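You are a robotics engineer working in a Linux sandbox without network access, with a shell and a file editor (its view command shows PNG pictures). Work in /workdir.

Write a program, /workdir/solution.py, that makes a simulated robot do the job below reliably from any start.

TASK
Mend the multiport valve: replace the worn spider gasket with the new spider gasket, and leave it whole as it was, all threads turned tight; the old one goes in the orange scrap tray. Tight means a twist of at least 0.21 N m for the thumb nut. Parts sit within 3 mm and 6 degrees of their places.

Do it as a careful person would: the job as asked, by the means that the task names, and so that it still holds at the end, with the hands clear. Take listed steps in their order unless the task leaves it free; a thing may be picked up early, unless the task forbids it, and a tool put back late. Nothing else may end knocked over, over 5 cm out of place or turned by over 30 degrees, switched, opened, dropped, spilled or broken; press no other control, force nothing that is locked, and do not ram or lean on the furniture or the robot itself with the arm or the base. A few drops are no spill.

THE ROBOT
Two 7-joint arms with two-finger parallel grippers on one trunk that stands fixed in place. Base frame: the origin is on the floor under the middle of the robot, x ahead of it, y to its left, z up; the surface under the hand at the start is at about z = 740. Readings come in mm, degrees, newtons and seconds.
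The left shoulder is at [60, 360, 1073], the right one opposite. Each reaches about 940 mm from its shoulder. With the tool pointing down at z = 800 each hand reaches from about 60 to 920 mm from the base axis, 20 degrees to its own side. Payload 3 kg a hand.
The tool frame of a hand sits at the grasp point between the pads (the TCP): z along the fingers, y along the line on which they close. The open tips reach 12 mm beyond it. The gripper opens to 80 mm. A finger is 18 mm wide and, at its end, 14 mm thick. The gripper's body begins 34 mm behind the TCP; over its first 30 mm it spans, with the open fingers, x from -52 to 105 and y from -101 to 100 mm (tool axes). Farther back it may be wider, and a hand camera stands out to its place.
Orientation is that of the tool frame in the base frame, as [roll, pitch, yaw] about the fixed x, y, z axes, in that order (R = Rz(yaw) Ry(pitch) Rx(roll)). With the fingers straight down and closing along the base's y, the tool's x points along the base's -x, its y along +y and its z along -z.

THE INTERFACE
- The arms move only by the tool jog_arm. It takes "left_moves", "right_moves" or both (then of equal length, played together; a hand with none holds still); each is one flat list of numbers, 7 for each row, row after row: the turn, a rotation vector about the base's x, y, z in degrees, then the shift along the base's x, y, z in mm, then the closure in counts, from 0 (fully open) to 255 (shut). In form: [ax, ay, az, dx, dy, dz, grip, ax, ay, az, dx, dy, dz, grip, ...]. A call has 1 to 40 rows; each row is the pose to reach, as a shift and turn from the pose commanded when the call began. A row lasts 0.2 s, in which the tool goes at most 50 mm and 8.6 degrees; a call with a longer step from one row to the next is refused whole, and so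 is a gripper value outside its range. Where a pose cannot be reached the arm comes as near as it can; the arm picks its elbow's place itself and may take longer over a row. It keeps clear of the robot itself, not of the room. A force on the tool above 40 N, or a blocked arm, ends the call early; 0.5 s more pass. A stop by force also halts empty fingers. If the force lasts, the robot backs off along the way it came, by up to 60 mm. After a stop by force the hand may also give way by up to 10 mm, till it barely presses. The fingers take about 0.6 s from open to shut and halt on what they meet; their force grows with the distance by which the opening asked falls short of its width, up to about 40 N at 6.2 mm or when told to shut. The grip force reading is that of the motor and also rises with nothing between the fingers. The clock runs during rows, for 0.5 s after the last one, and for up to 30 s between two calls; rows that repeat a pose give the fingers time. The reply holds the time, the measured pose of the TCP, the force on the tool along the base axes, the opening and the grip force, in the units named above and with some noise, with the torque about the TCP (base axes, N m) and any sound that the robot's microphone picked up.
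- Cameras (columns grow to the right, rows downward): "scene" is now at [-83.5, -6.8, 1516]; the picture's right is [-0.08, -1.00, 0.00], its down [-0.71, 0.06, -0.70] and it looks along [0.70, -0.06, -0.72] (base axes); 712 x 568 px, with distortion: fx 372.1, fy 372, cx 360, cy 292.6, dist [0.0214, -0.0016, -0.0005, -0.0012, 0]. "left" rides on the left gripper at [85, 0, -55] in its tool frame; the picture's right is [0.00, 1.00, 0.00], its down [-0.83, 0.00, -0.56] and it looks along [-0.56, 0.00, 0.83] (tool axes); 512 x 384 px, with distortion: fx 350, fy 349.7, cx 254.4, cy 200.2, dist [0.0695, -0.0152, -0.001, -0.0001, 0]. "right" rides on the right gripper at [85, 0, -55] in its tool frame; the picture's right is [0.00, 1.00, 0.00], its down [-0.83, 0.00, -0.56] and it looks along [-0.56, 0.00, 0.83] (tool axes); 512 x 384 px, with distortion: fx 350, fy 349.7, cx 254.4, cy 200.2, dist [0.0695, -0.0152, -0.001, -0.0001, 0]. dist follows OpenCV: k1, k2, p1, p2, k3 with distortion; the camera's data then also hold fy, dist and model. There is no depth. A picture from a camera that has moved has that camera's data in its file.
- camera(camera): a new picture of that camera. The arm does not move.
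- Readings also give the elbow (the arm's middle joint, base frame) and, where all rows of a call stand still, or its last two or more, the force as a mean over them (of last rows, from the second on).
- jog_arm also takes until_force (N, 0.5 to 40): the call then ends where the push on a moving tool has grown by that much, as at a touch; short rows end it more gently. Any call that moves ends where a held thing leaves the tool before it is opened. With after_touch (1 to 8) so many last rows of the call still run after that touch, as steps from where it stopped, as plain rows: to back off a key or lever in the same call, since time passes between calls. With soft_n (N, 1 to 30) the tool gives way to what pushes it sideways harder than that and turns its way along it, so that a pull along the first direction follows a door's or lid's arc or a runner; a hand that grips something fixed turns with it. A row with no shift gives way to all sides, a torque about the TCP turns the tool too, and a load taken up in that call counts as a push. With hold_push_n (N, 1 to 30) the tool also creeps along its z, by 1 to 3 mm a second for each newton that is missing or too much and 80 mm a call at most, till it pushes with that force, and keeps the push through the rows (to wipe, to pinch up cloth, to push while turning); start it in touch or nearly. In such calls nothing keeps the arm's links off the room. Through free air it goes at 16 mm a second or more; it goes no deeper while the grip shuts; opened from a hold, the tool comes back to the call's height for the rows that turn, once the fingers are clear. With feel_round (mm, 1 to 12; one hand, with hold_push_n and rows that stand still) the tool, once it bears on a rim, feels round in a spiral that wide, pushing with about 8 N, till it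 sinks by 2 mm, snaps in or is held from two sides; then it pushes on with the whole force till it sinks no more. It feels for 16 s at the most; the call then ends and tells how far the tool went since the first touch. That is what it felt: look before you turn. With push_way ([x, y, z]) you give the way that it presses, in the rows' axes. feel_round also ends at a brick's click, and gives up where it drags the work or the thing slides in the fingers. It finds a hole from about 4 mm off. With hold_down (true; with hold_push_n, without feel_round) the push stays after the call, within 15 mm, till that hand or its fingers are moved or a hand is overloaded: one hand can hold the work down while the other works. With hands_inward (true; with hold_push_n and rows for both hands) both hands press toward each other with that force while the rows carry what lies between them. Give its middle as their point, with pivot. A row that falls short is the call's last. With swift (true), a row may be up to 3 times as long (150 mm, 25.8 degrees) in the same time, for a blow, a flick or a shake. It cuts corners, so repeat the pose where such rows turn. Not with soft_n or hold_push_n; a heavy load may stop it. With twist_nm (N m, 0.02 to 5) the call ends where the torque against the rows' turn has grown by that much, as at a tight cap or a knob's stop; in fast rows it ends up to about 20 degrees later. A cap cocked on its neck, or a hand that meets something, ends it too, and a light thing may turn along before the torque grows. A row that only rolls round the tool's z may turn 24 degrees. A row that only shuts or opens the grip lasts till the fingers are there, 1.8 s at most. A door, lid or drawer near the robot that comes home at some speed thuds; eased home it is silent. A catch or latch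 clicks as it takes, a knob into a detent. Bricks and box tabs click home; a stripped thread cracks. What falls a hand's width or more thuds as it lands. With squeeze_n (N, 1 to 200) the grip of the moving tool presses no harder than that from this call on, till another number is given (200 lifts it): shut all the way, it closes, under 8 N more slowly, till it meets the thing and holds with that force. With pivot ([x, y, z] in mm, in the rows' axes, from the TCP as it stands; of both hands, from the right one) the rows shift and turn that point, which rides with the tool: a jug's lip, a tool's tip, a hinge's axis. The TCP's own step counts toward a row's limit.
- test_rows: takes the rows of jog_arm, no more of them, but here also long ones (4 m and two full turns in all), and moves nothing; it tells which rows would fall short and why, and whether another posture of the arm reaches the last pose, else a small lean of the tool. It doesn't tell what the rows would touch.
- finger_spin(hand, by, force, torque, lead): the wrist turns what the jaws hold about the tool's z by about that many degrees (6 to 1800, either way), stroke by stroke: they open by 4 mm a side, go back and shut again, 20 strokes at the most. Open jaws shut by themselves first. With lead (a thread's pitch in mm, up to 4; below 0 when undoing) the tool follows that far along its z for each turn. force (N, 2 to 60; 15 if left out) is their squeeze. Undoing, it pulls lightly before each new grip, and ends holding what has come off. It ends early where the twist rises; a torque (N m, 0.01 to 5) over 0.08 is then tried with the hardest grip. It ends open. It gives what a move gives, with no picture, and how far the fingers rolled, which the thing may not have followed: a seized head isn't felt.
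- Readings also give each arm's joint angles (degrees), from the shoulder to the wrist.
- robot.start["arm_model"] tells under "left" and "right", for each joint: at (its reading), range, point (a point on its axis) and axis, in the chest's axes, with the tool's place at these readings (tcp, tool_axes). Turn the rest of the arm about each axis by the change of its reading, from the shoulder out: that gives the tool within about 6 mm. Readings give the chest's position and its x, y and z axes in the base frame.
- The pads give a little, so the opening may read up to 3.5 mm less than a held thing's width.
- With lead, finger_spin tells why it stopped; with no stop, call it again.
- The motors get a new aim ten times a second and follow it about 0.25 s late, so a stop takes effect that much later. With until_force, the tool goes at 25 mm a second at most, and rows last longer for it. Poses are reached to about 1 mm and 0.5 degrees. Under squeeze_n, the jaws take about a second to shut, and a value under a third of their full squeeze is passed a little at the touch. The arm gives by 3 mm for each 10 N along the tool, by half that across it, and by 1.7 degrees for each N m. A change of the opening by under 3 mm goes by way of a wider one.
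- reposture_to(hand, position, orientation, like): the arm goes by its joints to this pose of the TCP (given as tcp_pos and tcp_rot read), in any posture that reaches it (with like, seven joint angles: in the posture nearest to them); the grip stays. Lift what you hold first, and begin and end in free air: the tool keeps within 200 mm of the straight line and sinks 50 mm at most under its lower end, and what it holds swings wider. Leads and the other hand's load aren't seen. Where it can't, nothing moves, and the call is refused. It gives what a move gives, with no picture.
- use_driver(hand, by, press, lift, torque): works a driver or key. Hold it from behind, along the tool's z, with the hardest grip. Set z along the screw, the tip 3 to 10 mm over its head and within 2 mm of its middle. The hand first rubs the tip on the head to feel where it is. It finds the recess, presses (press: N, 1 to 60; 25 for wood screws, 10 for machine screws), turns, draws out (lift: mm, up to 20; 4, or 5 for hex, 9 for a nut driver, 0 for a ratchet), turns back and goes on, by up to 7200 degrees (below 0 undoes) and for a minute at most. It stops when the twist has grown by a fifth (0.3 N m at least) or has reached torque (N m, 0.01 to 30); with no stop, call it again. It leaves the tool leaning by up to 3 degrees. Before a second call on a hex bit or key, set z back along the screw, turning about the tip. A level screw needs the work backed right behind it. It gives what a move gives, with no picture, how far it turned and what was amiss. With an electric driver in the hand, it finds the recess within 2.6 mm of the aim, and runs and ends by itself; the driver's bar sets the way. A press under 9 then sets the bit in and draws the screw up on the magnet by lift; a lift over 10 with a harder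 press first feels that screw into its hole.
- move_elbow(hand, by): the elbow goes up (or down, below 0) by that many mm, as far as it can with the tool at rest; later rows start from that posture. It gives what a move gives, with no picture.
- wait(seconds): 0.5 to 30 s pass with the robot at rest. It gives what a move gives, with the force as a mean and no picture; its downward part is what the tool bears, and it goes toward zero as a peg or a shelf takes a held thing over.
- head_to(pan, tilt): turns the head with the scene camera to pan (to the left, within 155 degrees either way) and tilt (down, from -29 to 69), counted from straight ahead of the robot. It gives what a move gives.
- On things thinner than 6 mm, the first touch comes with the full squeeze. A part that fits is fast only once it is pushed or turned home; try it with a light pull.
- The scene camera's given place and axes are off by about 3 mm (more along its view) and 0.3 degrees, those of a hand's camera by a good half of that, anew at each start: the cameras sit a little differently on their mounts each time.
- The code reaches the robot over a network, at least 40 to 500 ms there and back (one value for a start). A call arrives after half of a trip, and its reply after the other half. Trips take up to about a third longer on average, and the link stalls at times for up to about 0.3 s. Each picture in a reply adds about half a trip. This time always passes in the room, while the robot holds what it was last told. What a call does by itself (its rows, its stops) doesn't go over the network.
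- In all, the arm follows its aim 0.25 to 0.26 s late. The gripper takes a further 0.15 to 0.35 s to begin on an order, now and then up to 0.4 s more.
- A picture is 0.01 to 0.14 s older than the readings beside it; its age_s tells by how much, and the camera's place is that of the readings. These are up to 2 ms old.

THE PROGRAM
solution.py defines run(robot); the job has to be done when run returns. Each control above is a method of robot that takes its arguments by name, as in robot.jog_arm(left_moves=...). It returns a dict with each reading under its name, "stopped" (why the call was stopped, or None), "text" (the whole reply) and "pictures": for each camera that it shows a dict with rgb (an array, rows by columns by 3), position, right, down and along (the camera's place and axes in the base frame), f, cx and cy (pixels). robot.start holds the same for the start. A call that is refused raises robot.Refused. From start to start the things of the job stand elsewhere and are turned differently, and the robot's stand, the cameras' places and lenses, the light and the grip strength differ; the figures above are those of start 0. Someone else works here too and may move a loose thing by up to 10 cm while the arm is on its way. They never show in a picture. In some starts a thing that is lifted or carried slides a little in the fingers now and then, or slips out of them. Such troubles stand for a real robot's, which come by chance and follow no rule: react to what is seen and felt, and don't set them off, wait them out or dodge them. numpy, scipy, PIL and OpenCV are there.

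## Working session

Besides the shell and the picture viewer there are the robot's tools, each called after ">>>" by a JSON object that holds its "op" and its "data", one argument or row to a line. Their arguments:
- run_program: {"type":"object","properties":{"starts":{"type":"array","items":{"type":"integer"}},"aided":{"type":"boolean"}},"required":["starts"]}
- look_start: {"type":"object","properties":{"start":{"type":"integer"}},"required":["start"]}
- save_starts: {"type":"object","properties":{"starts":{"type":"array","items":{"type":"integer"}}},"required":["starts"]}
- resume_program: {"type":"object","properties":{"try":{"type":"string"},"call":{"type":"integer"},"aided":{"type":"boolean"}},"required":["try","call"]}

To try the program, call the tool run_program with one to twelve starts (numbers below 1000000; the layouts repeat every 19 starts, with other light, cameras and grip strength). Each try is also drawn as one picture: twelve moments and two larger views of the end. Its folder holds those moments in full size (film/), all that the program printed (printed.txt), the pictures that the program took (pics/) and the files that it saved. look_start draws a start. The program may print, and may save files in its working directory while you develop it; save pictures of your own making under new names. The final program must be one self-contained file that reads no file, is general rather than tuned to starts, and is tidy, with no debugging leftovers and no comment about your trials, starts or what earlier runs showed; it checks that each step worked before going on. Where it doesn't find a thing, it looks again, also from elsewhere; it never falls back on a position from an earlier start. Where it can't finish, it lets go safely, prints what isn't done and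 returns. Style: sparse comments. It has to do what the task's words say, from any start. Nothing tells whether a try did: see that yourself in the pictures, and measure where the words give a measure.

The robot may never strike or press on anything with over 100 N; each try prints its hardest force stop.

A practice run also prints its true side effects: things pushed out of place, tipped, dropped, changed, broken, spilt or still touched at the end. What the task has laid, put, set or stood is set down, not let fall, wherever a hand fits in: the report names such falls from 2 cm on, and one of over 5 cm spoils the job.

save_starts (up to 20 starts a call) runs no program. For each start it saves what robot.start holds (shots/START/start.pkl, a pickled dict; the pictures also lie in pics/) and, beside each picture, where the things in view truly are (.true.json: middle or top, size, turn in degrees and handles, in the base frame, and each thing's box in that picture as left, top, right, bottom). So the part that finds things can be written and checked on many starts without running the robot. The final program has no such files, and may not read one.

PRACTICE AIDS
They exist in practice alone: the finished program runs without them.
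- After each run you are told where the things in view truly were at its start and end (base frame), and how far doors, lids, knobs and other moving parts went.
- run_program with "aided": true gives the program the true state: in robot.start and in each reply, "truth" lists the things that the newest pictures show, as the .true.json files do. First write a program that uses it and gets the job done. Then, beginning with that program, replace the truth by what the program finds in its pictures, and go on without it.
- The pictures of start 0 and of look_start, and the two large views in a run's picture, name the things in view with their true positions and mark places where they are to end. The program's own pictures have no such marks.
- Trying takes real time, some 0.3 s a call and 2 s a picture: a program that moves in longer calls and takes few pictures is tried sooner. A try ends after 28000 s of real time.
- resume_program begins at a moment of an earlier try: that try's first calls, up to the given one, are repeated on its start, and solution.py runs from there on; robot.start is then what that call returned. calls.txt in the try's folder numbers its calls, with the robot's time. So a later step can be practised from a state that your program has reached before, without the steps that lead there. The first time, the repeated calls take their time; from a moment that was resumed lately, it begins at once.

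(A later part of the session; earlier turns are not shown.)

```bash
cd /workdir; mkdir -p dev; python3 -c "
import pickle,json,glob
import numpy as np, cv2
for i in range(19):
    d={}
    for c in ['scene','left','right']:
        for o in json.load(open(f'shots/{i}/pics/000_{c}.true.json'))['things']:
            d[o['name']]=(o.get('centre',o.get('top')),o['yaw'])
    print(i, *[ (k[:10],[int(x) for x in v[0][:2]],int(v[1])) for k,v in d.items() if k not in ('thumb nut','valve handle','orange scrap tray','gasket board')])
ims=[cv2.resize(cv2.imread(f'shots/{i}/pics/000_scene.png'),(475,379),interpolation=cv2.INTER_AREA) for i in range(19)]+[np.zeros((379,475,3),np.uint8)]
cv2.imwrite('dev/m.png',np.vstack([np.hstack(ims[r*4:r*4+4]) for r in range(5)]))
"
```

```text
0 ('new spider', [660, -496], -120) ('valve cove', [696, -110], -90) ('scrap', [700, 290], -90)
1 ('new spider', [686, -444], -90) ('valve cove', [696, -60], -90) ('scrap', [700, 340], -90)
2 ('new spider', [840, -533], -65) ('valve cove', [746, -110], -90) ('scrap', [750, 290], -90)
3 ('new spider', [662, -486], -82) ('valve cove', [696, -110], -90) ('scrap', [700, 290], -90)
4 ('new spider', [814, -385], -103) ('valve cove', [796, -110], -90) ('scrap', [800, 290], -90)
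5 ('new spider', [797, -276], -82) ('valve cove', [797, 40], -90) ('scrap', [800, 440], -90)
6 ('new spider', [837, -289], -104) ('valve cove', [697, 40], -90) ('scrap', [700, 440], -90)
7 ('new spider', [688, -323], -115) ('valve cove', [747, 40], -90) ('scrap', [750, 440], -90)
8 ('new spider', [737, -301], -76) ('valve cove', [696, -10], -90) ('scrap', [700, 390], -90)
9 ('new spider', [811, -410], -78) ('valve cove', [746, -110], -90) ('scrap', [750, 290], -90)
10 ('new spider', [744, -554], -77) ('valve cove', [696, -110], -90) ('scrap', [700, 290], -90)
11 ('new spider', [767, -448], -60) ('valve cove', [696, -60], -90) ('scrap', [700, 340], -90)
12 ('new spider', [783, -326], -80) ('valve cove', [796, -60], -90) ('scrap', [800, 340], -90)
13 ('new spider', [837, -473], -122) ('valve cove', [796, -110], -90) ('scrap', [800, 290], -90)
14 ('new spider', [781, -551], -54) ('valve cove', [696, -160], -90) ('scrap', [700, 240], -90)
15 ('new spider', [761, -419], -96) ('valve cove', [746, -110], -90) ('scrap', [750, 290], -90)
16 ('new spider', [778, -493], -72) ('valve cove', [746, -110], -90) ('scrap', [750, 290], -90)
17 ('new spider', [753, -397], -123) ('valve cove', [697, 40], -90) ('scrap', [700, 440], -90) ('leaflet', [918, -44], -87)
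18 ('new spider', [663, -371], -82) ('valve cove', [696, -60], -90) ('scrap', [700, 340], -90)
```

View /workdir/dev/m.png

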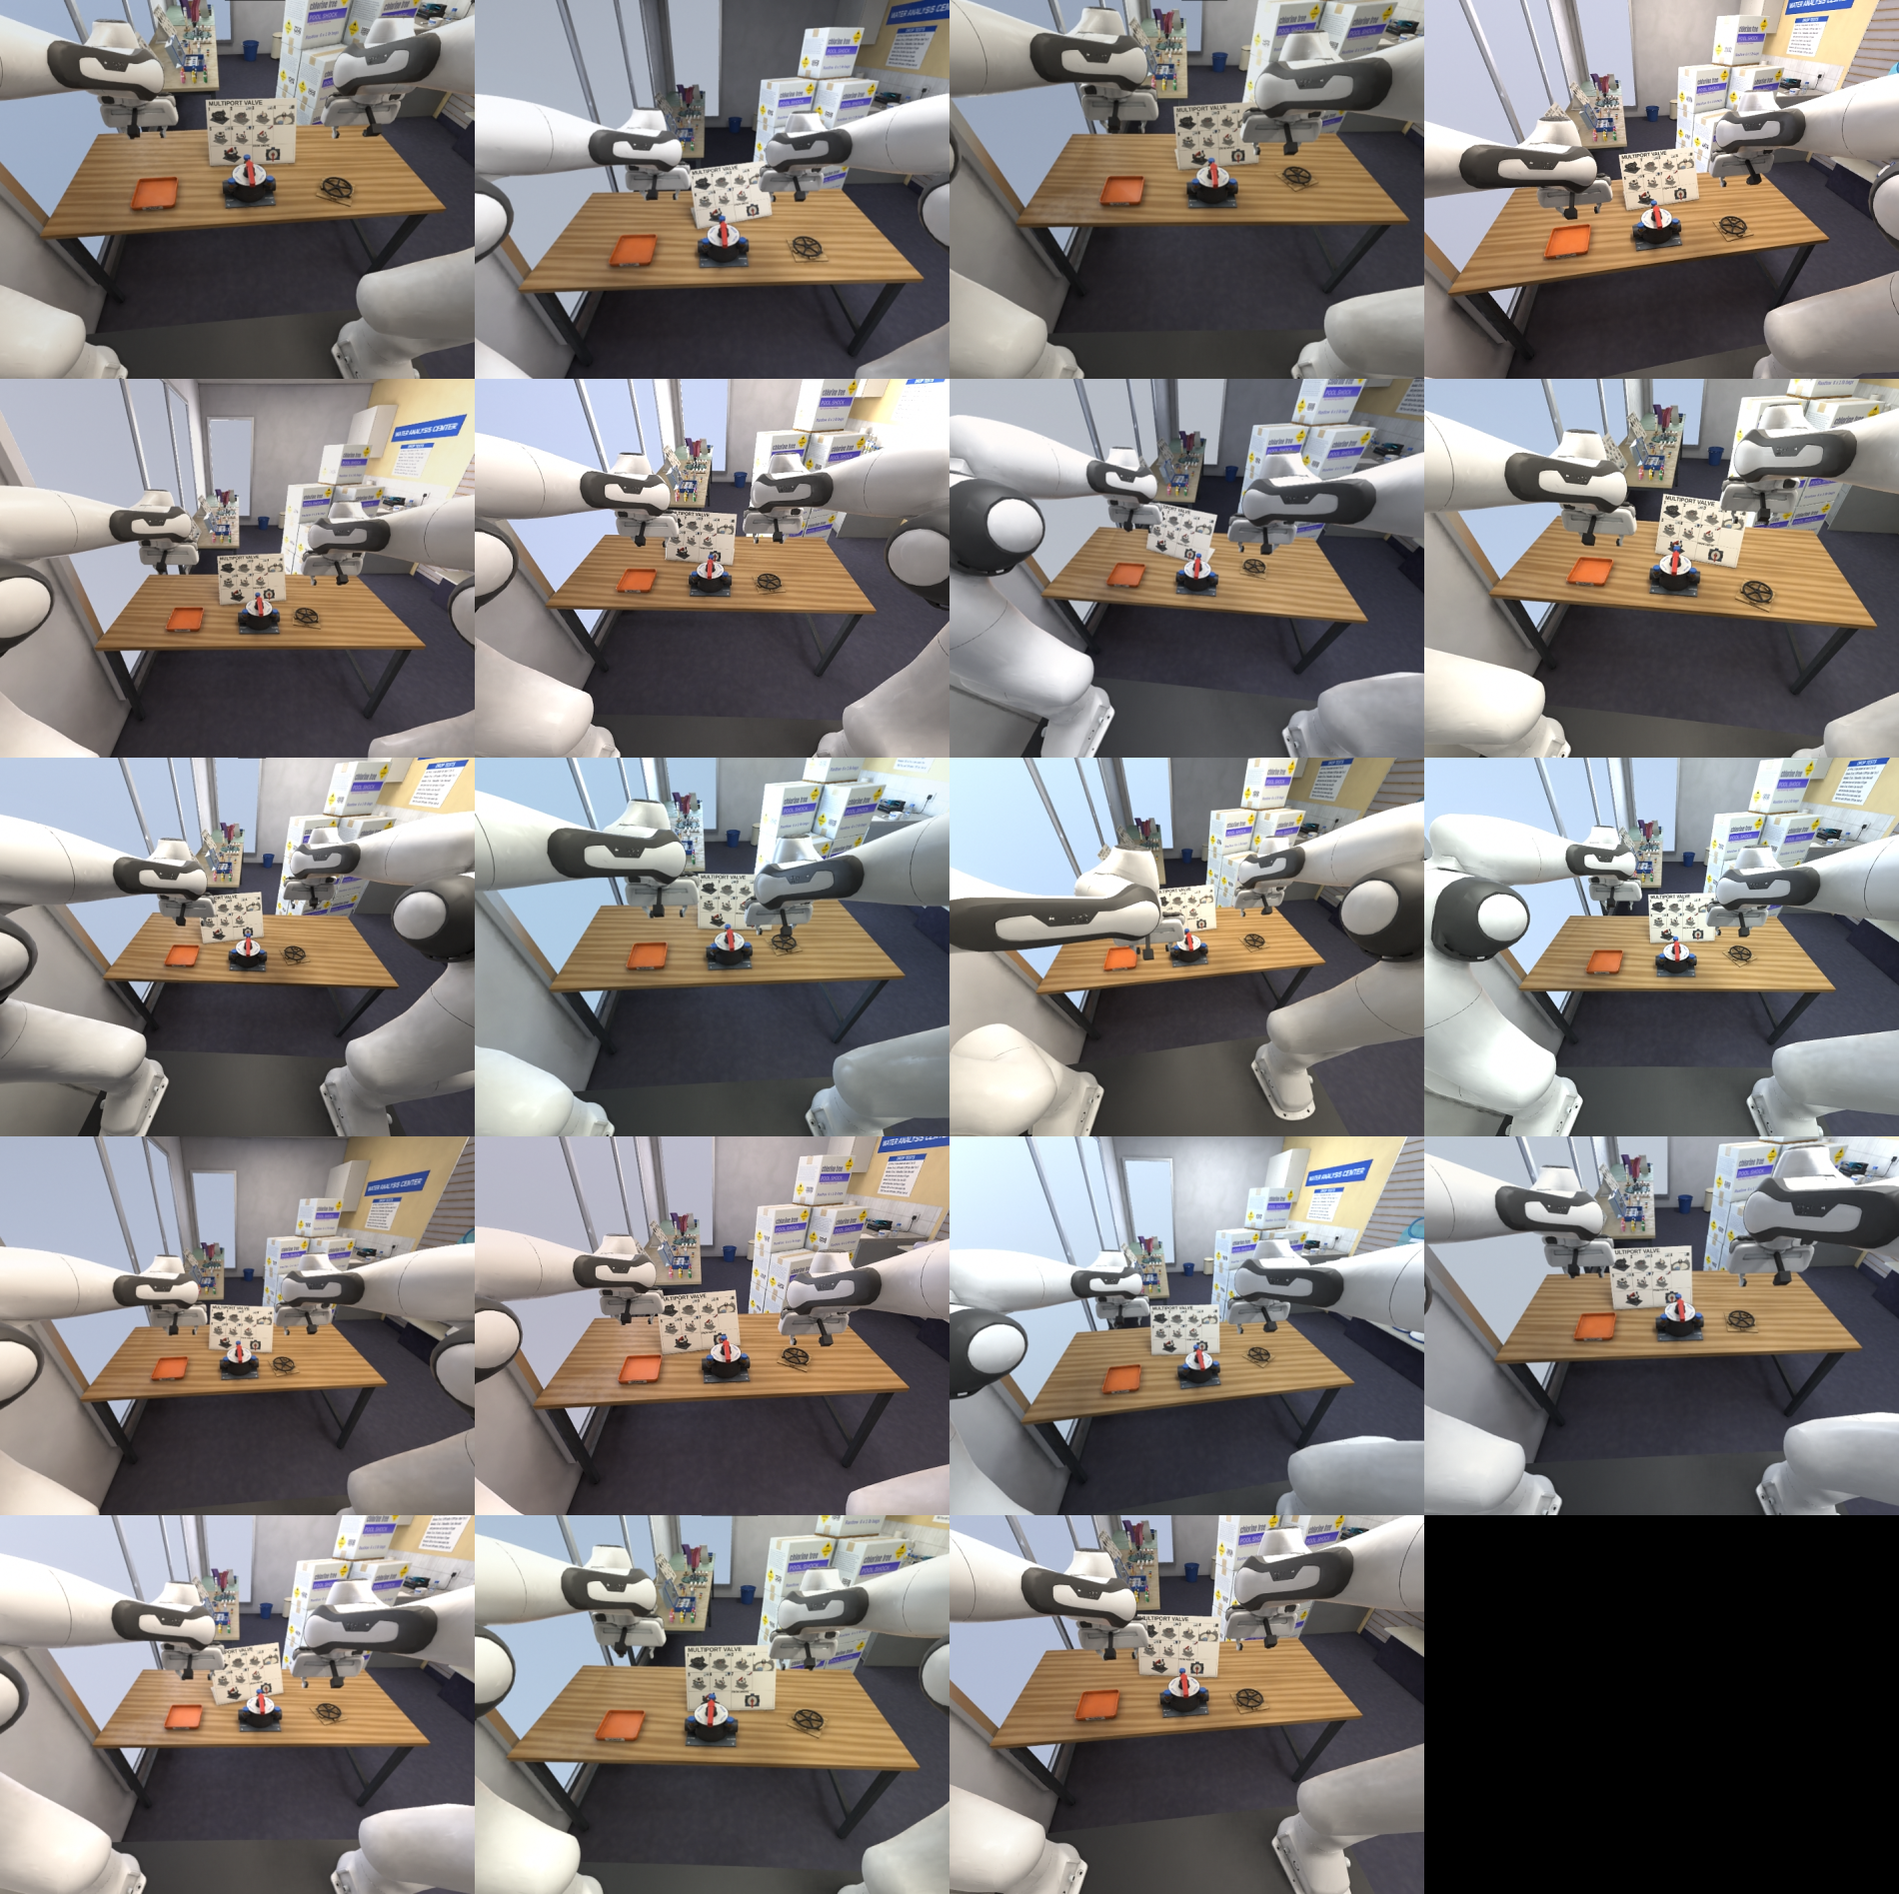

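```bash
cd /workdir; cat > dev/lib0.py <<'EOF'
import numpy as np, cv2, pickle
from scipy.spatial.transform import Rotation as Rot

def rpy(r): return Rot.from_euler('xyz', r, degrees=True)
def down(yaw=0, pitch=0):
    # yaw 0: camera on the robot's side; pitch>0: fingers lean forward
    return Rot.from_euler('z', yaw, degrees=True)*Rot.from_euler('y', -pitch, degrees=True)*rpy([180,0,180])

class Arm:
    def __init__(s, robot, side):
        s.r=robot; s.side=side; s.grip=0
        s.last=robot.start
        s.p=np.array(robot.start[side+'_tcp_pos'],float); s.R=rpy(robot.start[side+'_tcp_rot'])
        if robot.start[side+'_grip_width']<75: s.grip=255
    def sync(s, rep=None):
        rep=rep or s.last
        s.p=np.array(rep[s.side+'_tcp_pos'],float); s.R=rpy(rep[s.side+'_tcp_rot'])
    def note(s, rep, tag=''):
        s.last=rep; d=s.side
        print(tag, 't',rep['time'],'p',rep[d+'_tcp_pos'],'r',rep[d+'_tcp_rot'],'F',rep[d+'_wrist_force'],'M',rep[d+'_moment'],'w',rep[d+'_grip_width'],'g',rep[d+'_grasp_force'],'stop',rep['stopped'])
        ex=[l for l in rep['text'].split('\n') if not l.startswith(('left_','right_','time','chest','head pan'))]
        if ex: print('     >>',' | '.join(ex))
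        return rep
    def go(s, p=None, R=None, grip=None, step=40, astep=8, hold=0, tag='go', **kw):
        p=s.p if p is None else np.array(p,float); R=s.R if R is None else R
        if grip is not None: s.grip=grip
        d=p-s.p; rv=(R*s.R.inv()).as_rotvec(degrees=True)
        n=max(1,int(np.ceil(max(np.linalg.norm(d)/step,np.linalg.norm(rv)/astep))))
        if n+hold>40:
            f=(40-hold-1)/n
            rep=s.go(s.p+d*f, Rot.from_rotvec(rv*f,degrees=True)*s.R, None, step, astep, 0, tag, **kw)
            if rep['stopped']: return rep
            return s.go(p,R,None,step,astep,hold,tag,**kw)
        rows=[]
        for i in list(range(1,n+1))+[n]*hold:
            rows+= list(rv*i/n)+list(d*i/n)+[s.grip]
        rep=s.r.jog_arm(**{s.side+'_moves':[float(x) for x in rows]},**kw)
        s.note(rep,tag)
        if rep['stopped'] or any(k in kw for k in('hold_push_n','soft_n')): s.sync()
        else: s.p=p; s.R=R
        return rep
    def pic(s):
        rep=s.r.camera(camera=s.side)
        return rep['pictures'][s.side]
    def look(s, target, dist, yaw=0, pitch=0):
        R=down(yaw,pitch)
        al=R.apply([-0.5618,0,0.8273])
        cam=np.array(target,float)-al*dist
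        s.go(cam-R.apply([85,0,-55]),R)
        return s.pic()
EOF
cat > dev/e1.py <<'EOF'
def run(robot):
    a=Arm(robot,'right')
    a.look([900,-130,880],330,0,25)
    a.look([900,-220,930],210,0,30)
    a.look([900,-40,930],210,0,30)
    a.look([880,-220,830],230,0,5)
    a.look([880,-40,830],230,0,5)
    a.look([677,-110,850],260,0,0)
    a.look([677,-110,850],260,0,-30)
    a.look([677,-110,830],260,0,30)
    a.look([677,-110,830],260,70,25)
    a.look([660,-496,765],200,0,0)
    a.look([660,-496,765],200,0,-30)
    a.look([660,-496,765],200,0,25)
EOF
cat dev/lib0.py dev/e1.py > solution.py
```

```text
(no output)
```

>>> {"op": "run_program", "data": {
  "starts": [0],
  "aided": true
}}

```text
start 0: the program ran to its end; ended at 30 s after 24 calls; force stops 0; side effects: none; picture: runs/002_start0/film.png
truly, at the start (base frame, mm): new spider gasket middle [660.0, -496.0, 763.0], turned -120.0 degrees; valve cover middle [696.0, -110.0, 851.0], turned -90.0 degrees; valve handle middle [644.0, -110.0, 887.0], turned -90.0 degrees; thumb nut middle [772.0, -110.0, 853.0], turned -90.0 degrees; thumb nut middle [627.0, -35.0, 853.0], turned -90.0 degrees; thumb nut middle [627.0, -185.0, 853.0], turned -90.0 degrees; scrap top [700.0, 290.0, 744.0], turned -90.0 degrees; orange scrap tray middle [700.0, 290.0, 752.0], turned -90.0 degrees; gasket board middle [660.0, -496.0, 750.0], turned -120.0 degrees
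truly, at the end (base frame, mm): new spider gasket middle [660.0, -496.0, 763.0], turned -120.0 degrees; valve cover middle [696.0, -110.0, 851.0], turned -90.0 degrees; valve handle middle [644.0, -110.0, 887.0], turned -90.0 degrees; thumb nut middle [772.0, -110.0, 853.0], turned -90.0 degrees; thumb nut middle [627.0, -35.0, 853.0], turned -90.0 degrees; thumb nut middle [627.0, -185.0, 853.0], turned -90.0 degrees; scrap top [700.0, 290.0, 744.0], turned -90.0 degrees; gasket board middle [660.0, -496.0, 750.0], turned -120.0 degrees; orange scrap tray middle [700.0, 290.0, 752.0], turned -90.0 degrees
None
     >> right joints allow a turn about the tool's z of: [90.0, -260.0]
go t 4.8 p [811.5, -218.8, 1017.6] r [-179.7, 29.8, -179.8] F [-0.3, -0.3, -0.4] M [-0.01, -0.02, 0.01] w 80.0 g 0.0 stop None
     >> right joints allow a turn about the tool's z of: [130.0, -250.0]
go t 7.4 p [813.5, -40.9, 1016.8] r [179.9, 30.1, -180.0] F [-0.2, -0.2, 0.0] M [0.03, -0.03, 0.02] w 80.0 g 0.1 stop None
     >> right joints allow a turn about the tool's z of: [110.0, -260.0]
go t 10.0 p [825.7, -219.1, 962.4] r [179.9, 4.9, -179.8] F [-0.1, 0.0, -0.4] M [0.02, 0.0, 0.0] w 80.0 g 0.0 stop None
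     >> right joints allow a turn about the tool's z of: [110.0, -240.0]
go t 12.0 p [822.3, -60.4, 958.8] r [179.9, 5.0, -179.8] F [0.4, 0.4, -0.4] M [-0.03, -0.01, 0.03] w 80.0 g 0.1 stop None
     >> right hand out of reach, approached as far as the arm can: row 5 (row 5: the arm is stretched; short by 20.0 mm and 0.0 degrees) | right joints allow a turn about the tool's z of: [100.0, -230.0]
go t 14.4 p [616.5, -128.9, 1010.8] r [-179.9, 0.4, -179.9] F [1.6, -0.4, 0.2] M [0.01, 0.01, 0.02] w 80.0 g 0.1 stop None
     >> right joints allow a turn about the tool's z of: [90.0, -240.0]
go t 16.9 p [700.0, -129.9, 1019.3] r [-179.8, -28.6, 180.0] F [-0.4, 0.4, -0.3] M [-0.01, -0.01, 0.0] w 80.0 g 0.1 stop None
     >> right hand out of reach, approached as far as the arm can: row 4 (row 4: the arm is stretched; short by 4.0 mm and 1.0 degrees) | right joints allow a turn about the tool's z of: [100.0, -240.0]
go t 20.3 p [538.8, -130.1, 939.3] r [179.9, 31.2, -179.9] F [0.8, 0.3, -0.3] M [0.01, 0.03, 0.0] w 80.0 g 0.0 stop None
     >> right joints allow a turn about the tool's z of: [30.0, -290.0]
go t 23.1 p [631.8, -246.7, 950.8] r [179.9, 26.2, -109.8] F [-0.3, -0.1, -0.7] M [-0.02, -0.02, -0.02] w 80.0 g 0.1 stop None
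     >> right joints allow a turn about the tool's z of: [210.0, -180.0]
go t 25.9 p [629.1, -516.0, 876.2] r [-179.9, 1.7, 179.9] F [-0.3, -0.1, 0.2] M [-0.03, 0.01, -0.01] w 80.0 g 0.1 stop None
     >> right joints allow a turn about the tool's z of: [170.0, -230.0]
go t 27.8 p [688.5, -516.5, 874.9] r [179.8, -28.5, -179.7] F [-0.7, -0.1, -0.2] M [0.0, 0.01, -0.04] w 80.0 g 0.1 stop None
     >> right joints allow a turn about the tool's z of: [130.0, -220.0]
go t 30.0 p [584.8, -516.6, 855.7] r [180.0, 26.5, 179.9] F [0.8, 0.4, 0.3] M [-0.02, -0.02, -0.03] w 80.0 g 0.0 stop None
     >> right joints allow a turn about the tool's z of: [200.0, -250.0]
```

```bash
cd /workdir; ls runs/002_start0 runs/002_start0/pics; cat > dev/mont.py <<'EOF'
import sys,cv2,numpy as np
# usage: mont.py out cols scale rot files...
out,cols,sc,rot=sys.argv[1],int(sys.argv[2]),float(sys.argv[3]),int(sys.argv[4])
ims=[]
for f in sys.argv[5:]:
    im=cv2.imread(f)
    if rot: im=im[::-1,::-1]
    im=cv2.resize(im,None,fx=sc,fy=sc,interpolation=cv2.INTER_CUBIC if sc>1 else cv2.INTER_AREA)
    if ims: im=cv2.resize(im,ims[0].shape[1::-1])
    cv2.putText(im,'/'.join(f.split('/')[-3::2])[-34:],(4,14),0,0.45,(0,255,255),1)
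    ims.append(im)
while len(ims)%cols: ims.append(np.zeros_like(ims[0]))
cv2.imwrite(out,np.vstack([np.hstack(ims[i:i+cols]) for i in range(0,len(ims),cols)]))
EOF
f=(runs/002_start0/pics/*right.png); echo ${f[@]}; 
```

```text
runs/002_start0:
calls.txt
film
film.png
pics
printed.txt
solution.py

runs/002_start0/pics:
000_left.json
000_left.png
000_right.json
000_right.png
000_scene.json
000_scene.png
002_right.json
002_right.png
004_right.json
004_right.png
007_right.json
007_right.png
009_right.json
009_right.png
011_right.json
011_right.png
014_right.json
014_right.png
016_right.json
016_right.png
019_right.json
019_right.png
021_right.json
021_right.png
024_right.json
024_right.png
026_right.json
026_right.png
028_right.json
028_right.png
runs/002_start0/pics/000_right.png runs/002_start0/pics/002_right.png runs/002_start0/pics/004_right.png runs/002_start0/pics/007_right.png runs/002_start0/pics/009_right.png runs/002_start0/pics/011_right.png runs/002_start0/pics/014_right.png runs/002_start0/pics/016_right.png runs/002_start0/pics/019_right.png runs/002_start0/pics/021_right.png runs/002_start0/pics/024_right.png runs/002_start0/pics/026_right.png runs/002_start0/pics/028_right.png
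```

```bash
cd /workdir; f=(runs/002_start0/pics/*right.png); python3 dev/mont.py dev/m.png 2 1.9 1 ${f[@]:2:4}; python3 dev/mont.py dev/m2.png 2 1.9 1 ${f[@]:6:4}; python3 dev/mont.py dev/m3.png 2 1.9 1 ${f[1]} ${f[@]:10:3}
```

```text
(no output)
```

View /workdir/dev/m.png

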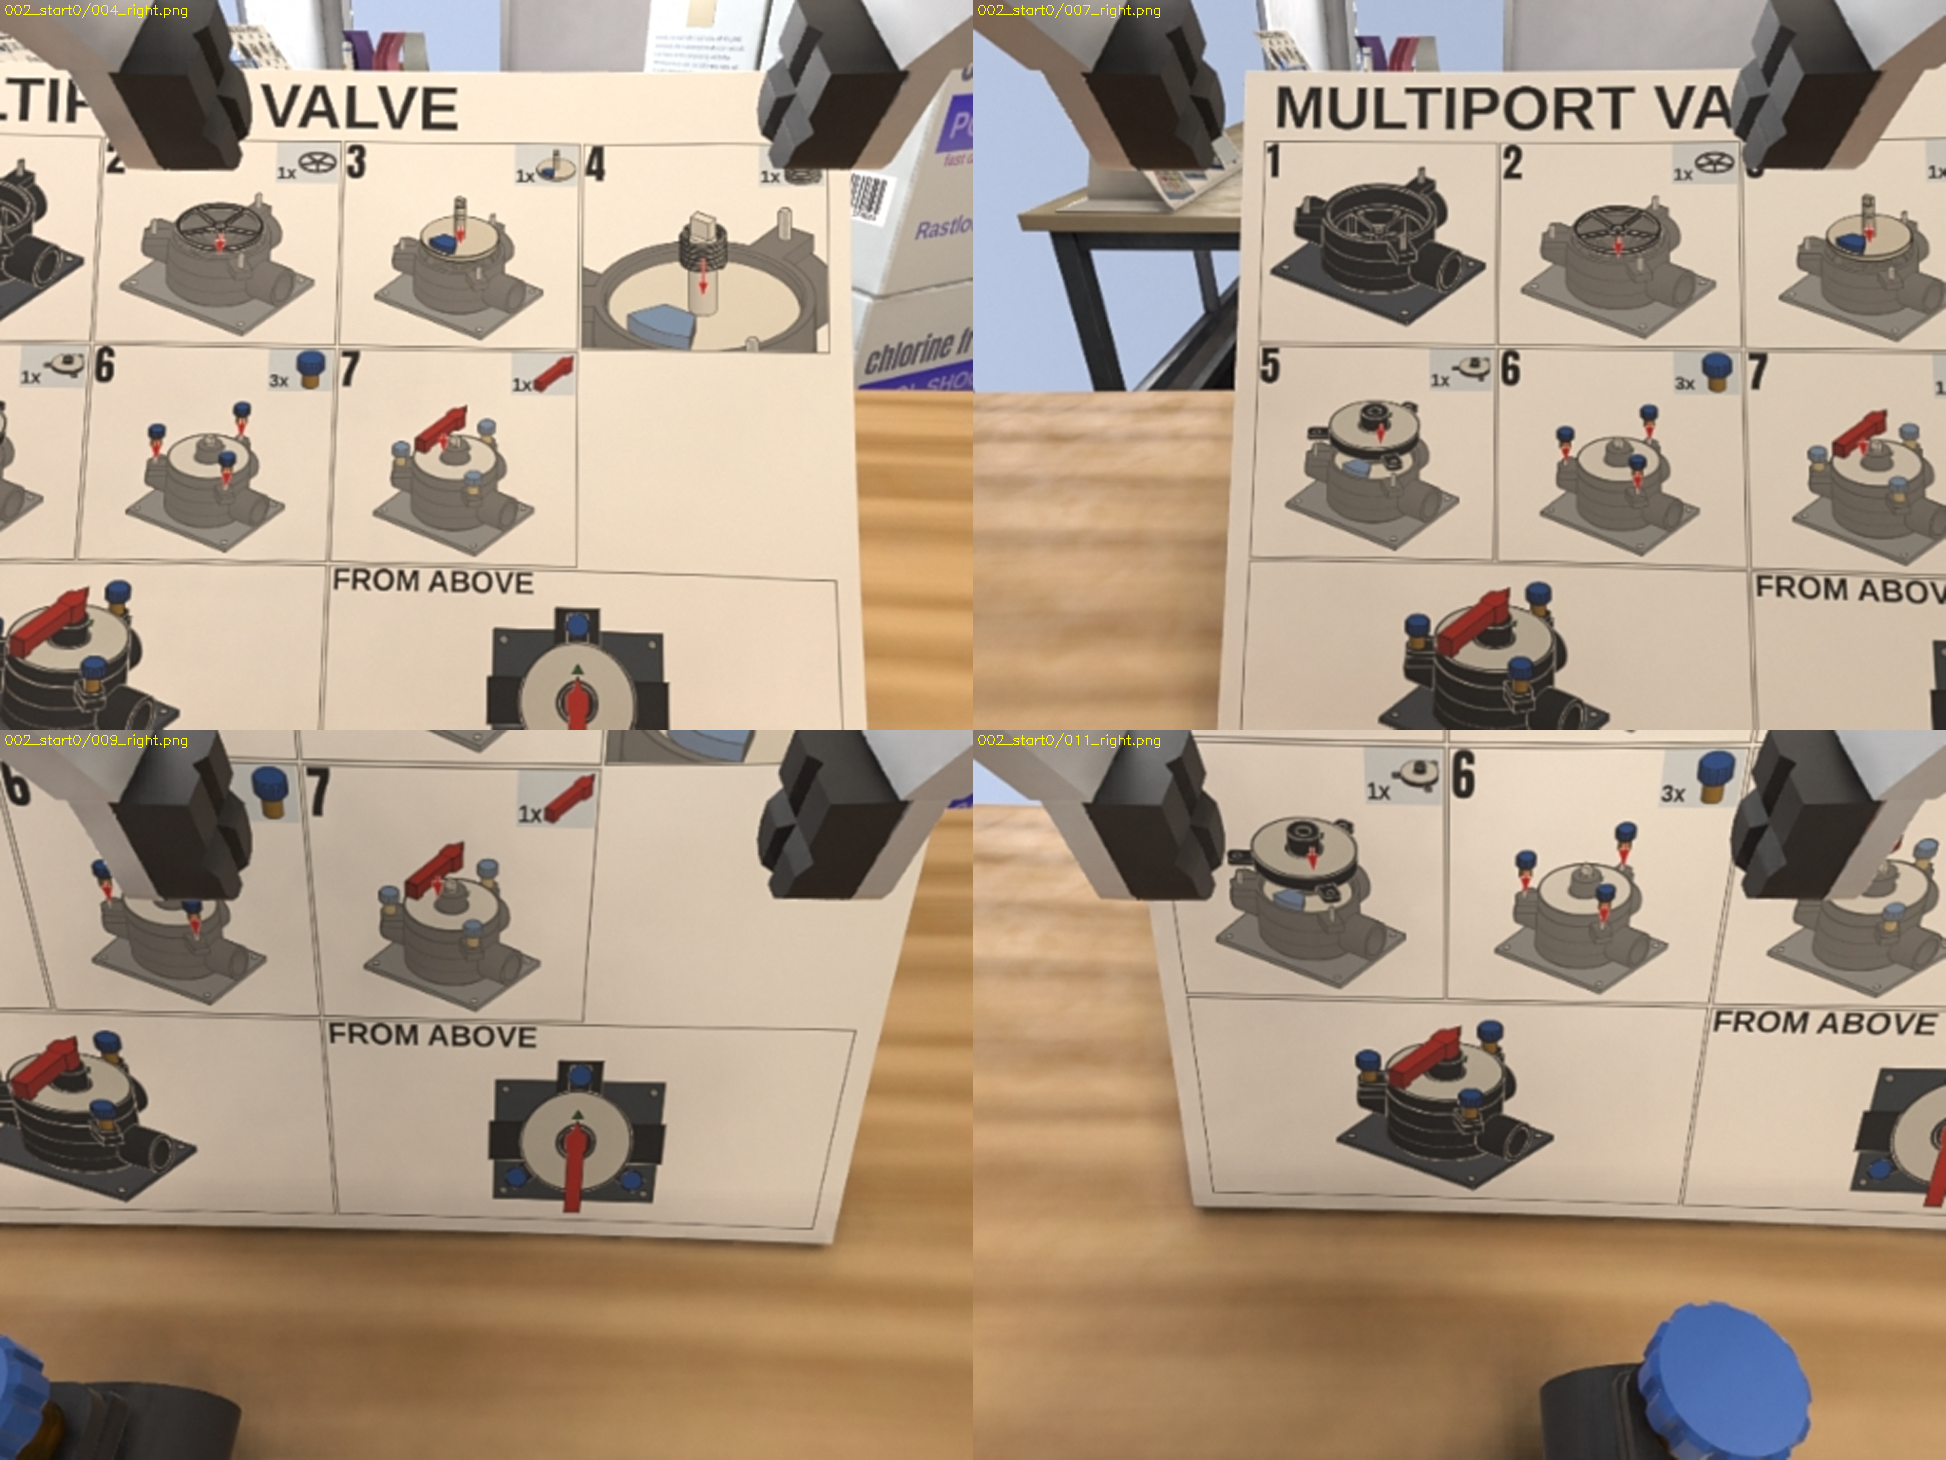

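View /workdir/dev/m2.png

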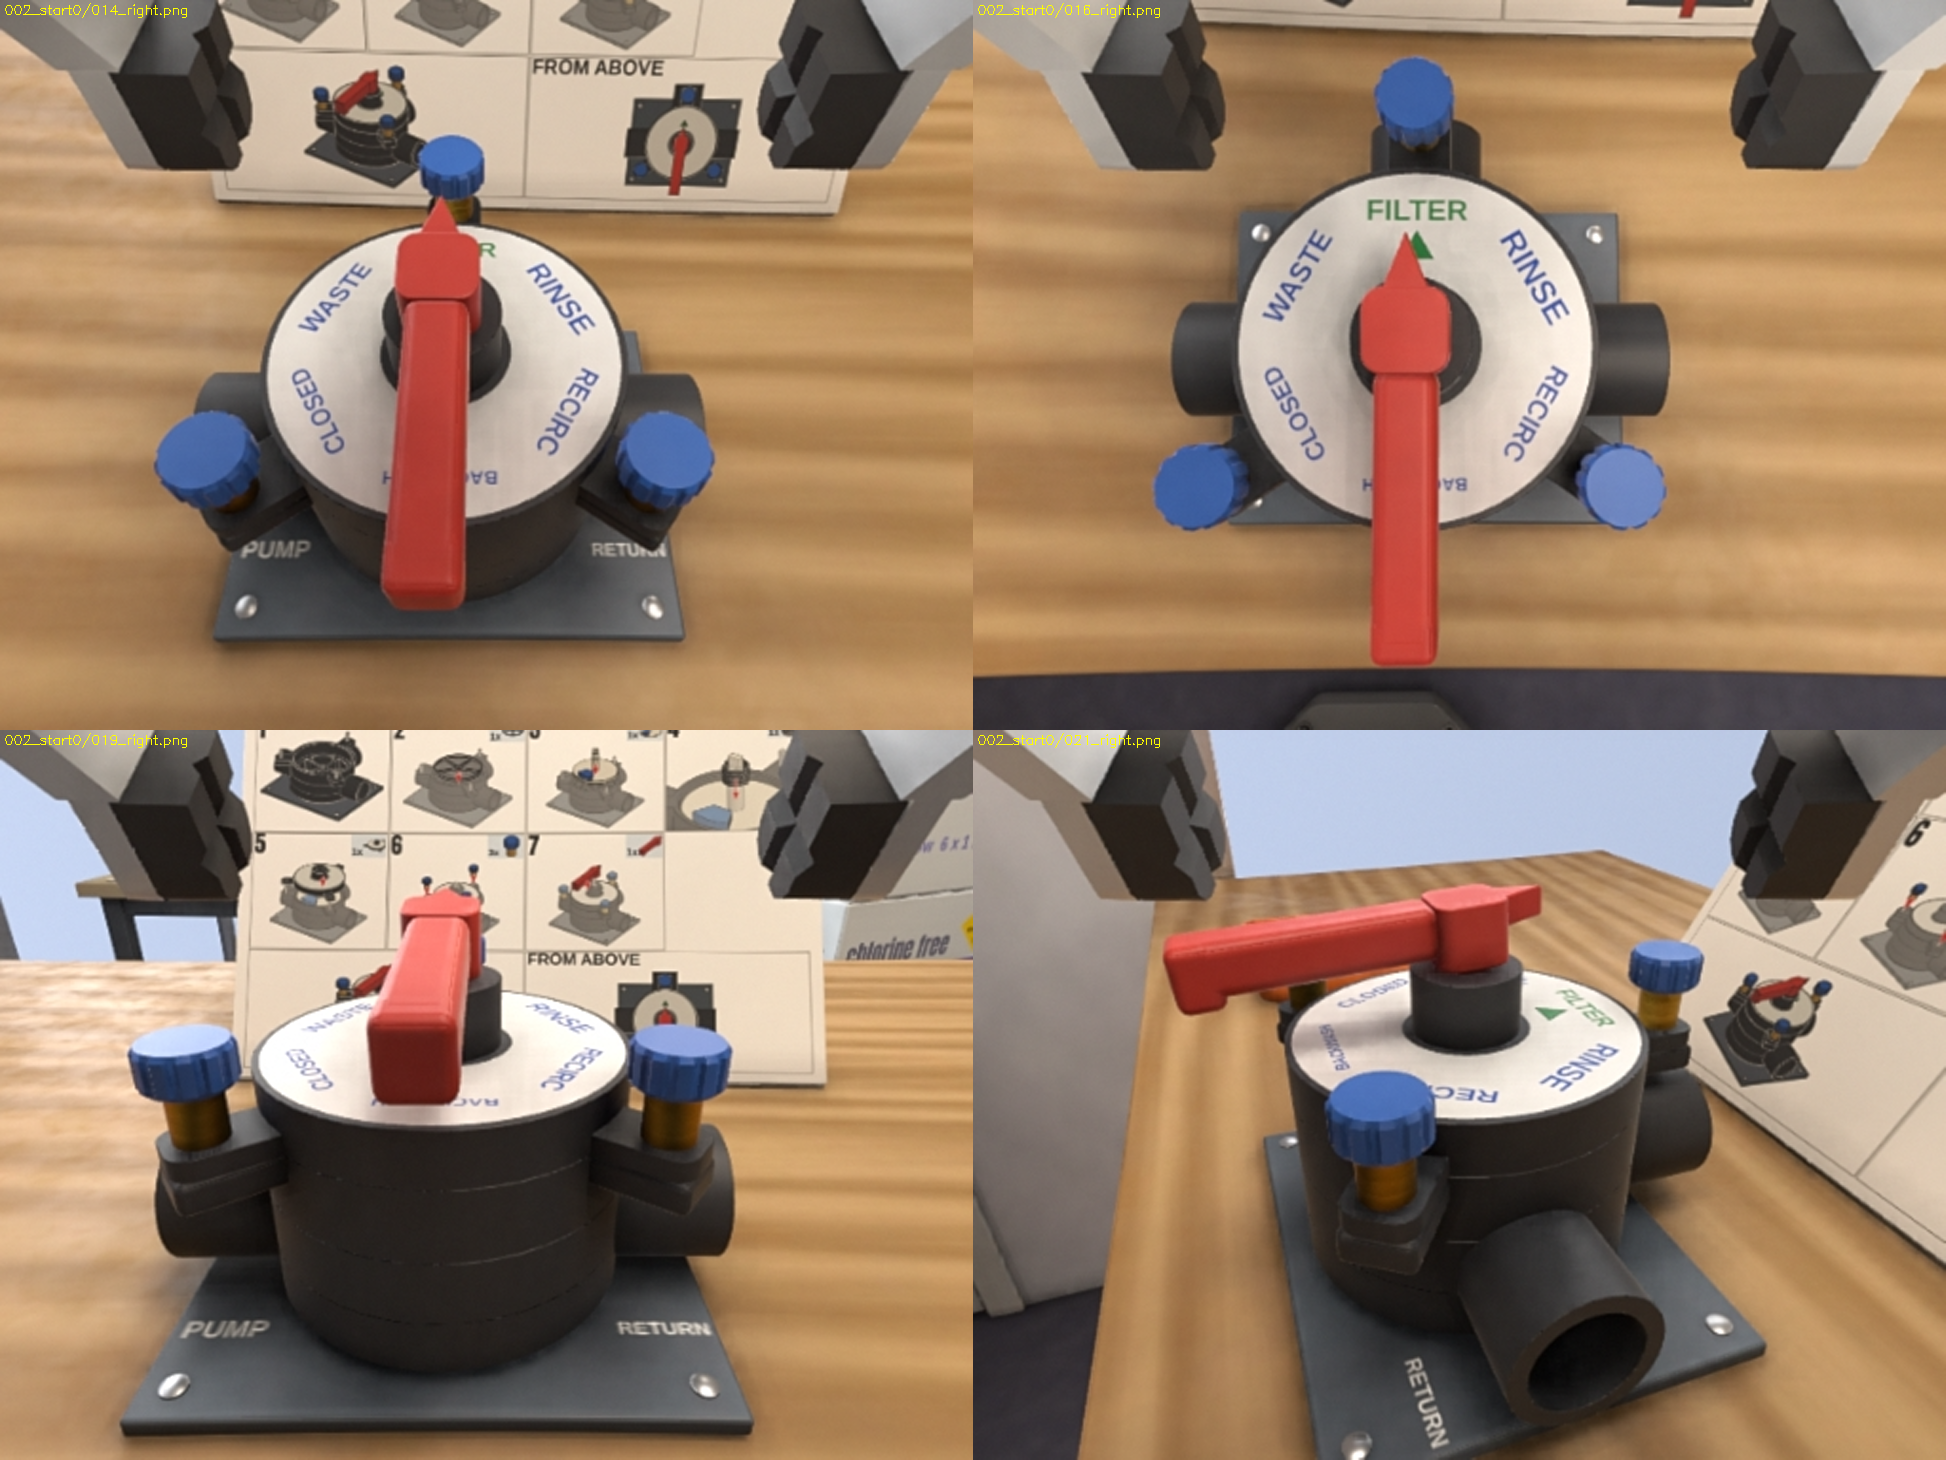

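View /workdir/dev/m3.png

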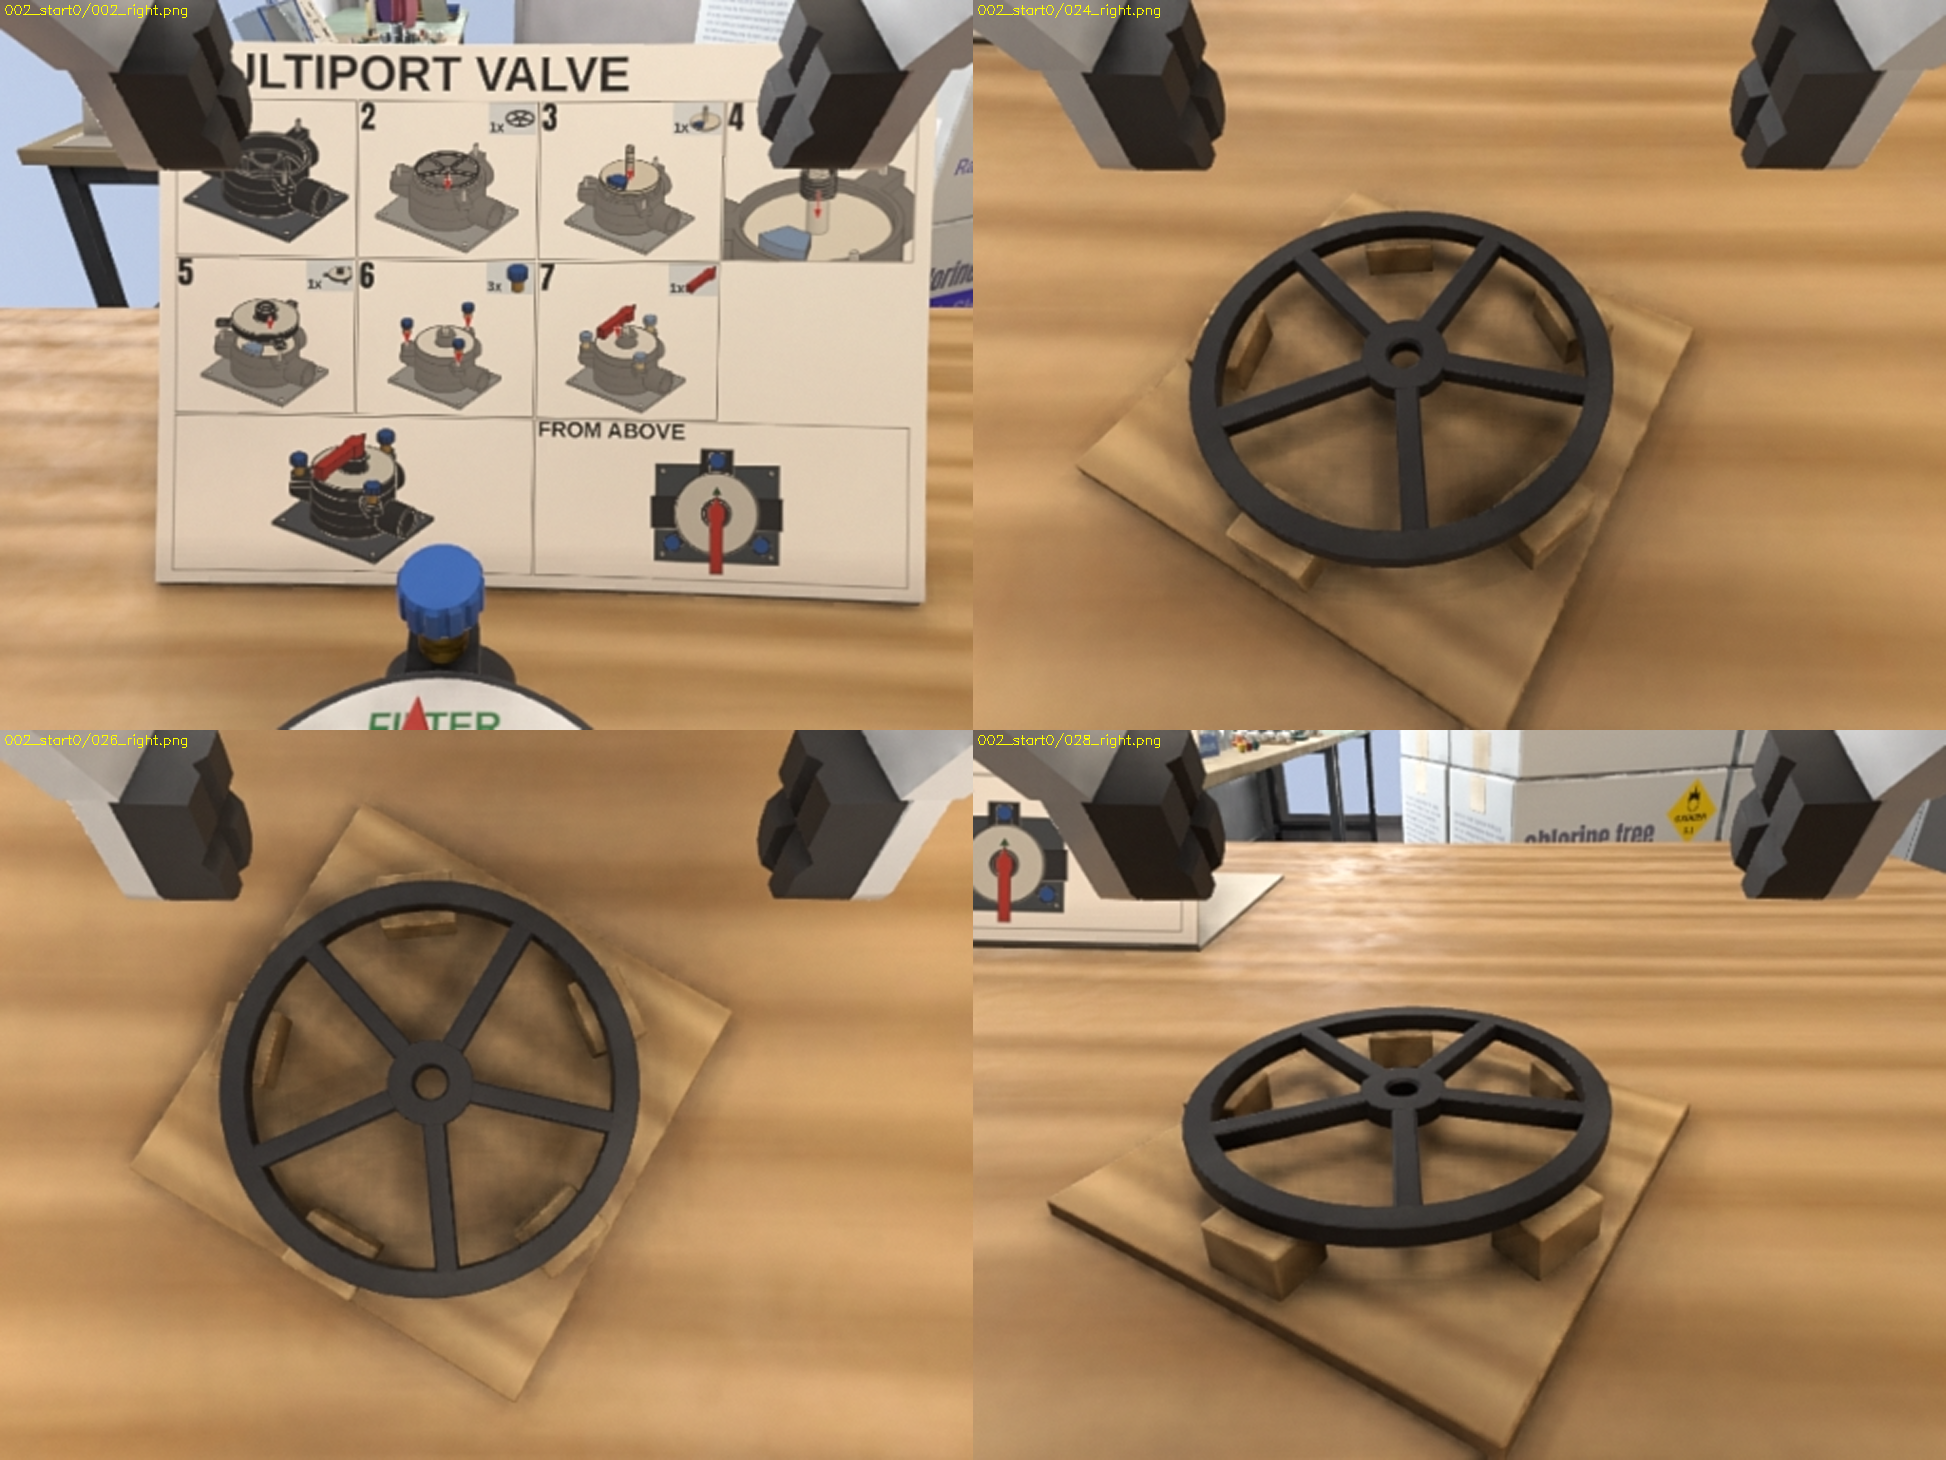

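```bash
cd /workdir; cat > dev/geo.py <<'EOF'
import json,cv2,numpy as np
def load(f):
    c=json.load(open(f.replace('.png','.json')))
    c={k:(np.array(v) if isinstance(v,list) else v) for k,v in c.items()}
    c['rgb']=cv2.imread(f)[:,:,::-1].copy(); return c
def K(c): return np.array([[c['f'],0,c['cx']],[0,c['fy'],c['cy']],[0,0,1.]])
def Rc(c): return np.array([c['right'],c['down'],c['along']])
def rays(c,uv):
    n=cv2.undistortPoints(np.array(uv,float).reshape(-1,1,2),K(c),c['dist']).reshape(-1,2)
    return np.c_[n,np.ones(len(n))]@Rc(c)
def onplane(c,uv,z):
    d=rays(c,uv); return c['position']+d*((z-c['position'][2])/d[:,2])[:,None]
def proj(c,P):
    q=(np.array(P,float).reshape(-1,3)-c['position'])@Rc(c).T
    return cv2.projectPoints(q,np.zeros(3),np.zeros(3),K(c),c['dist'])[0].reshape(-1,2)
def topview(c,ctr,z,half=100,s=4):
    g=(np.arange(int(2*half*s))+.5)/s-half
    Y,X=np.meshgrid(-g,-g)
    uv=proj(c,np.c_[X.ravel()+ctr[0],Y.ravel()+ctr[1],np.full(X.size,z)]).reshape(X.shape+(2,)).astype(np.float32)
    return cv2.remap(c['rgb'],uv[...,0],uv[...,1],cv2.INTER_CUBIC)
def tri(obs):
    A=np.zeros((3,3));b=np.zeros(3)
    for c,uv in obs:
        d=rays(c,[uv])[0]; d/=np.linalg.norm(d); M=np.eye(3)-np.outer(d,d); A+=M; b+=M@c['position']
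    return np.linalg.solve(A,b)
EOF
cd dev; python3 -c "
from geo import *
c=load('../shots/0/pics/000_scene.png')
print(onplane(c,[(62,352),(668,312),(148,202),(560,186),(313,245),(445,243)],740).round())
ims=[]
for i in [0,2,4,5,6,7,9,11,13,14,16,17]:
    c=load(f'../shots/{i}/pics/000_scene.png')
    t=[o for o in json.load(open(f'../shots/{i}/pics/000_scene.true.json'))['things'] if o['name']=='valve cover'][0]['centre']
    v=topview(c,[t[0]-16,t[1]],740,700,0.45)[70:480].copy()
    for k in range(-600,700,100):
        cv2.line(v,(int(315+k*.45),0),(int(315+k*.45),410),(255,255,255) if k else (0,255,0),1); cv2.line(v,(0,int(245+k*.45)),(630,int(245+k*.45)),(255,255,255) if k else (0,255,0),1)
    ims.append(v)
cv2.imwrite('m.png',np.vstack([np.hstack(ims[r*3:r*3+3]) for r in range(4)])[:,:,::-1])
"
```

```text
[[ 527.  685.  740.]
 [ 525. -906.  740.]
 [1214.  685.  740.]
 [1197. -920.  740.]
 [ 904.   66.  740.]
 [ 877. -374.  740.]]
```

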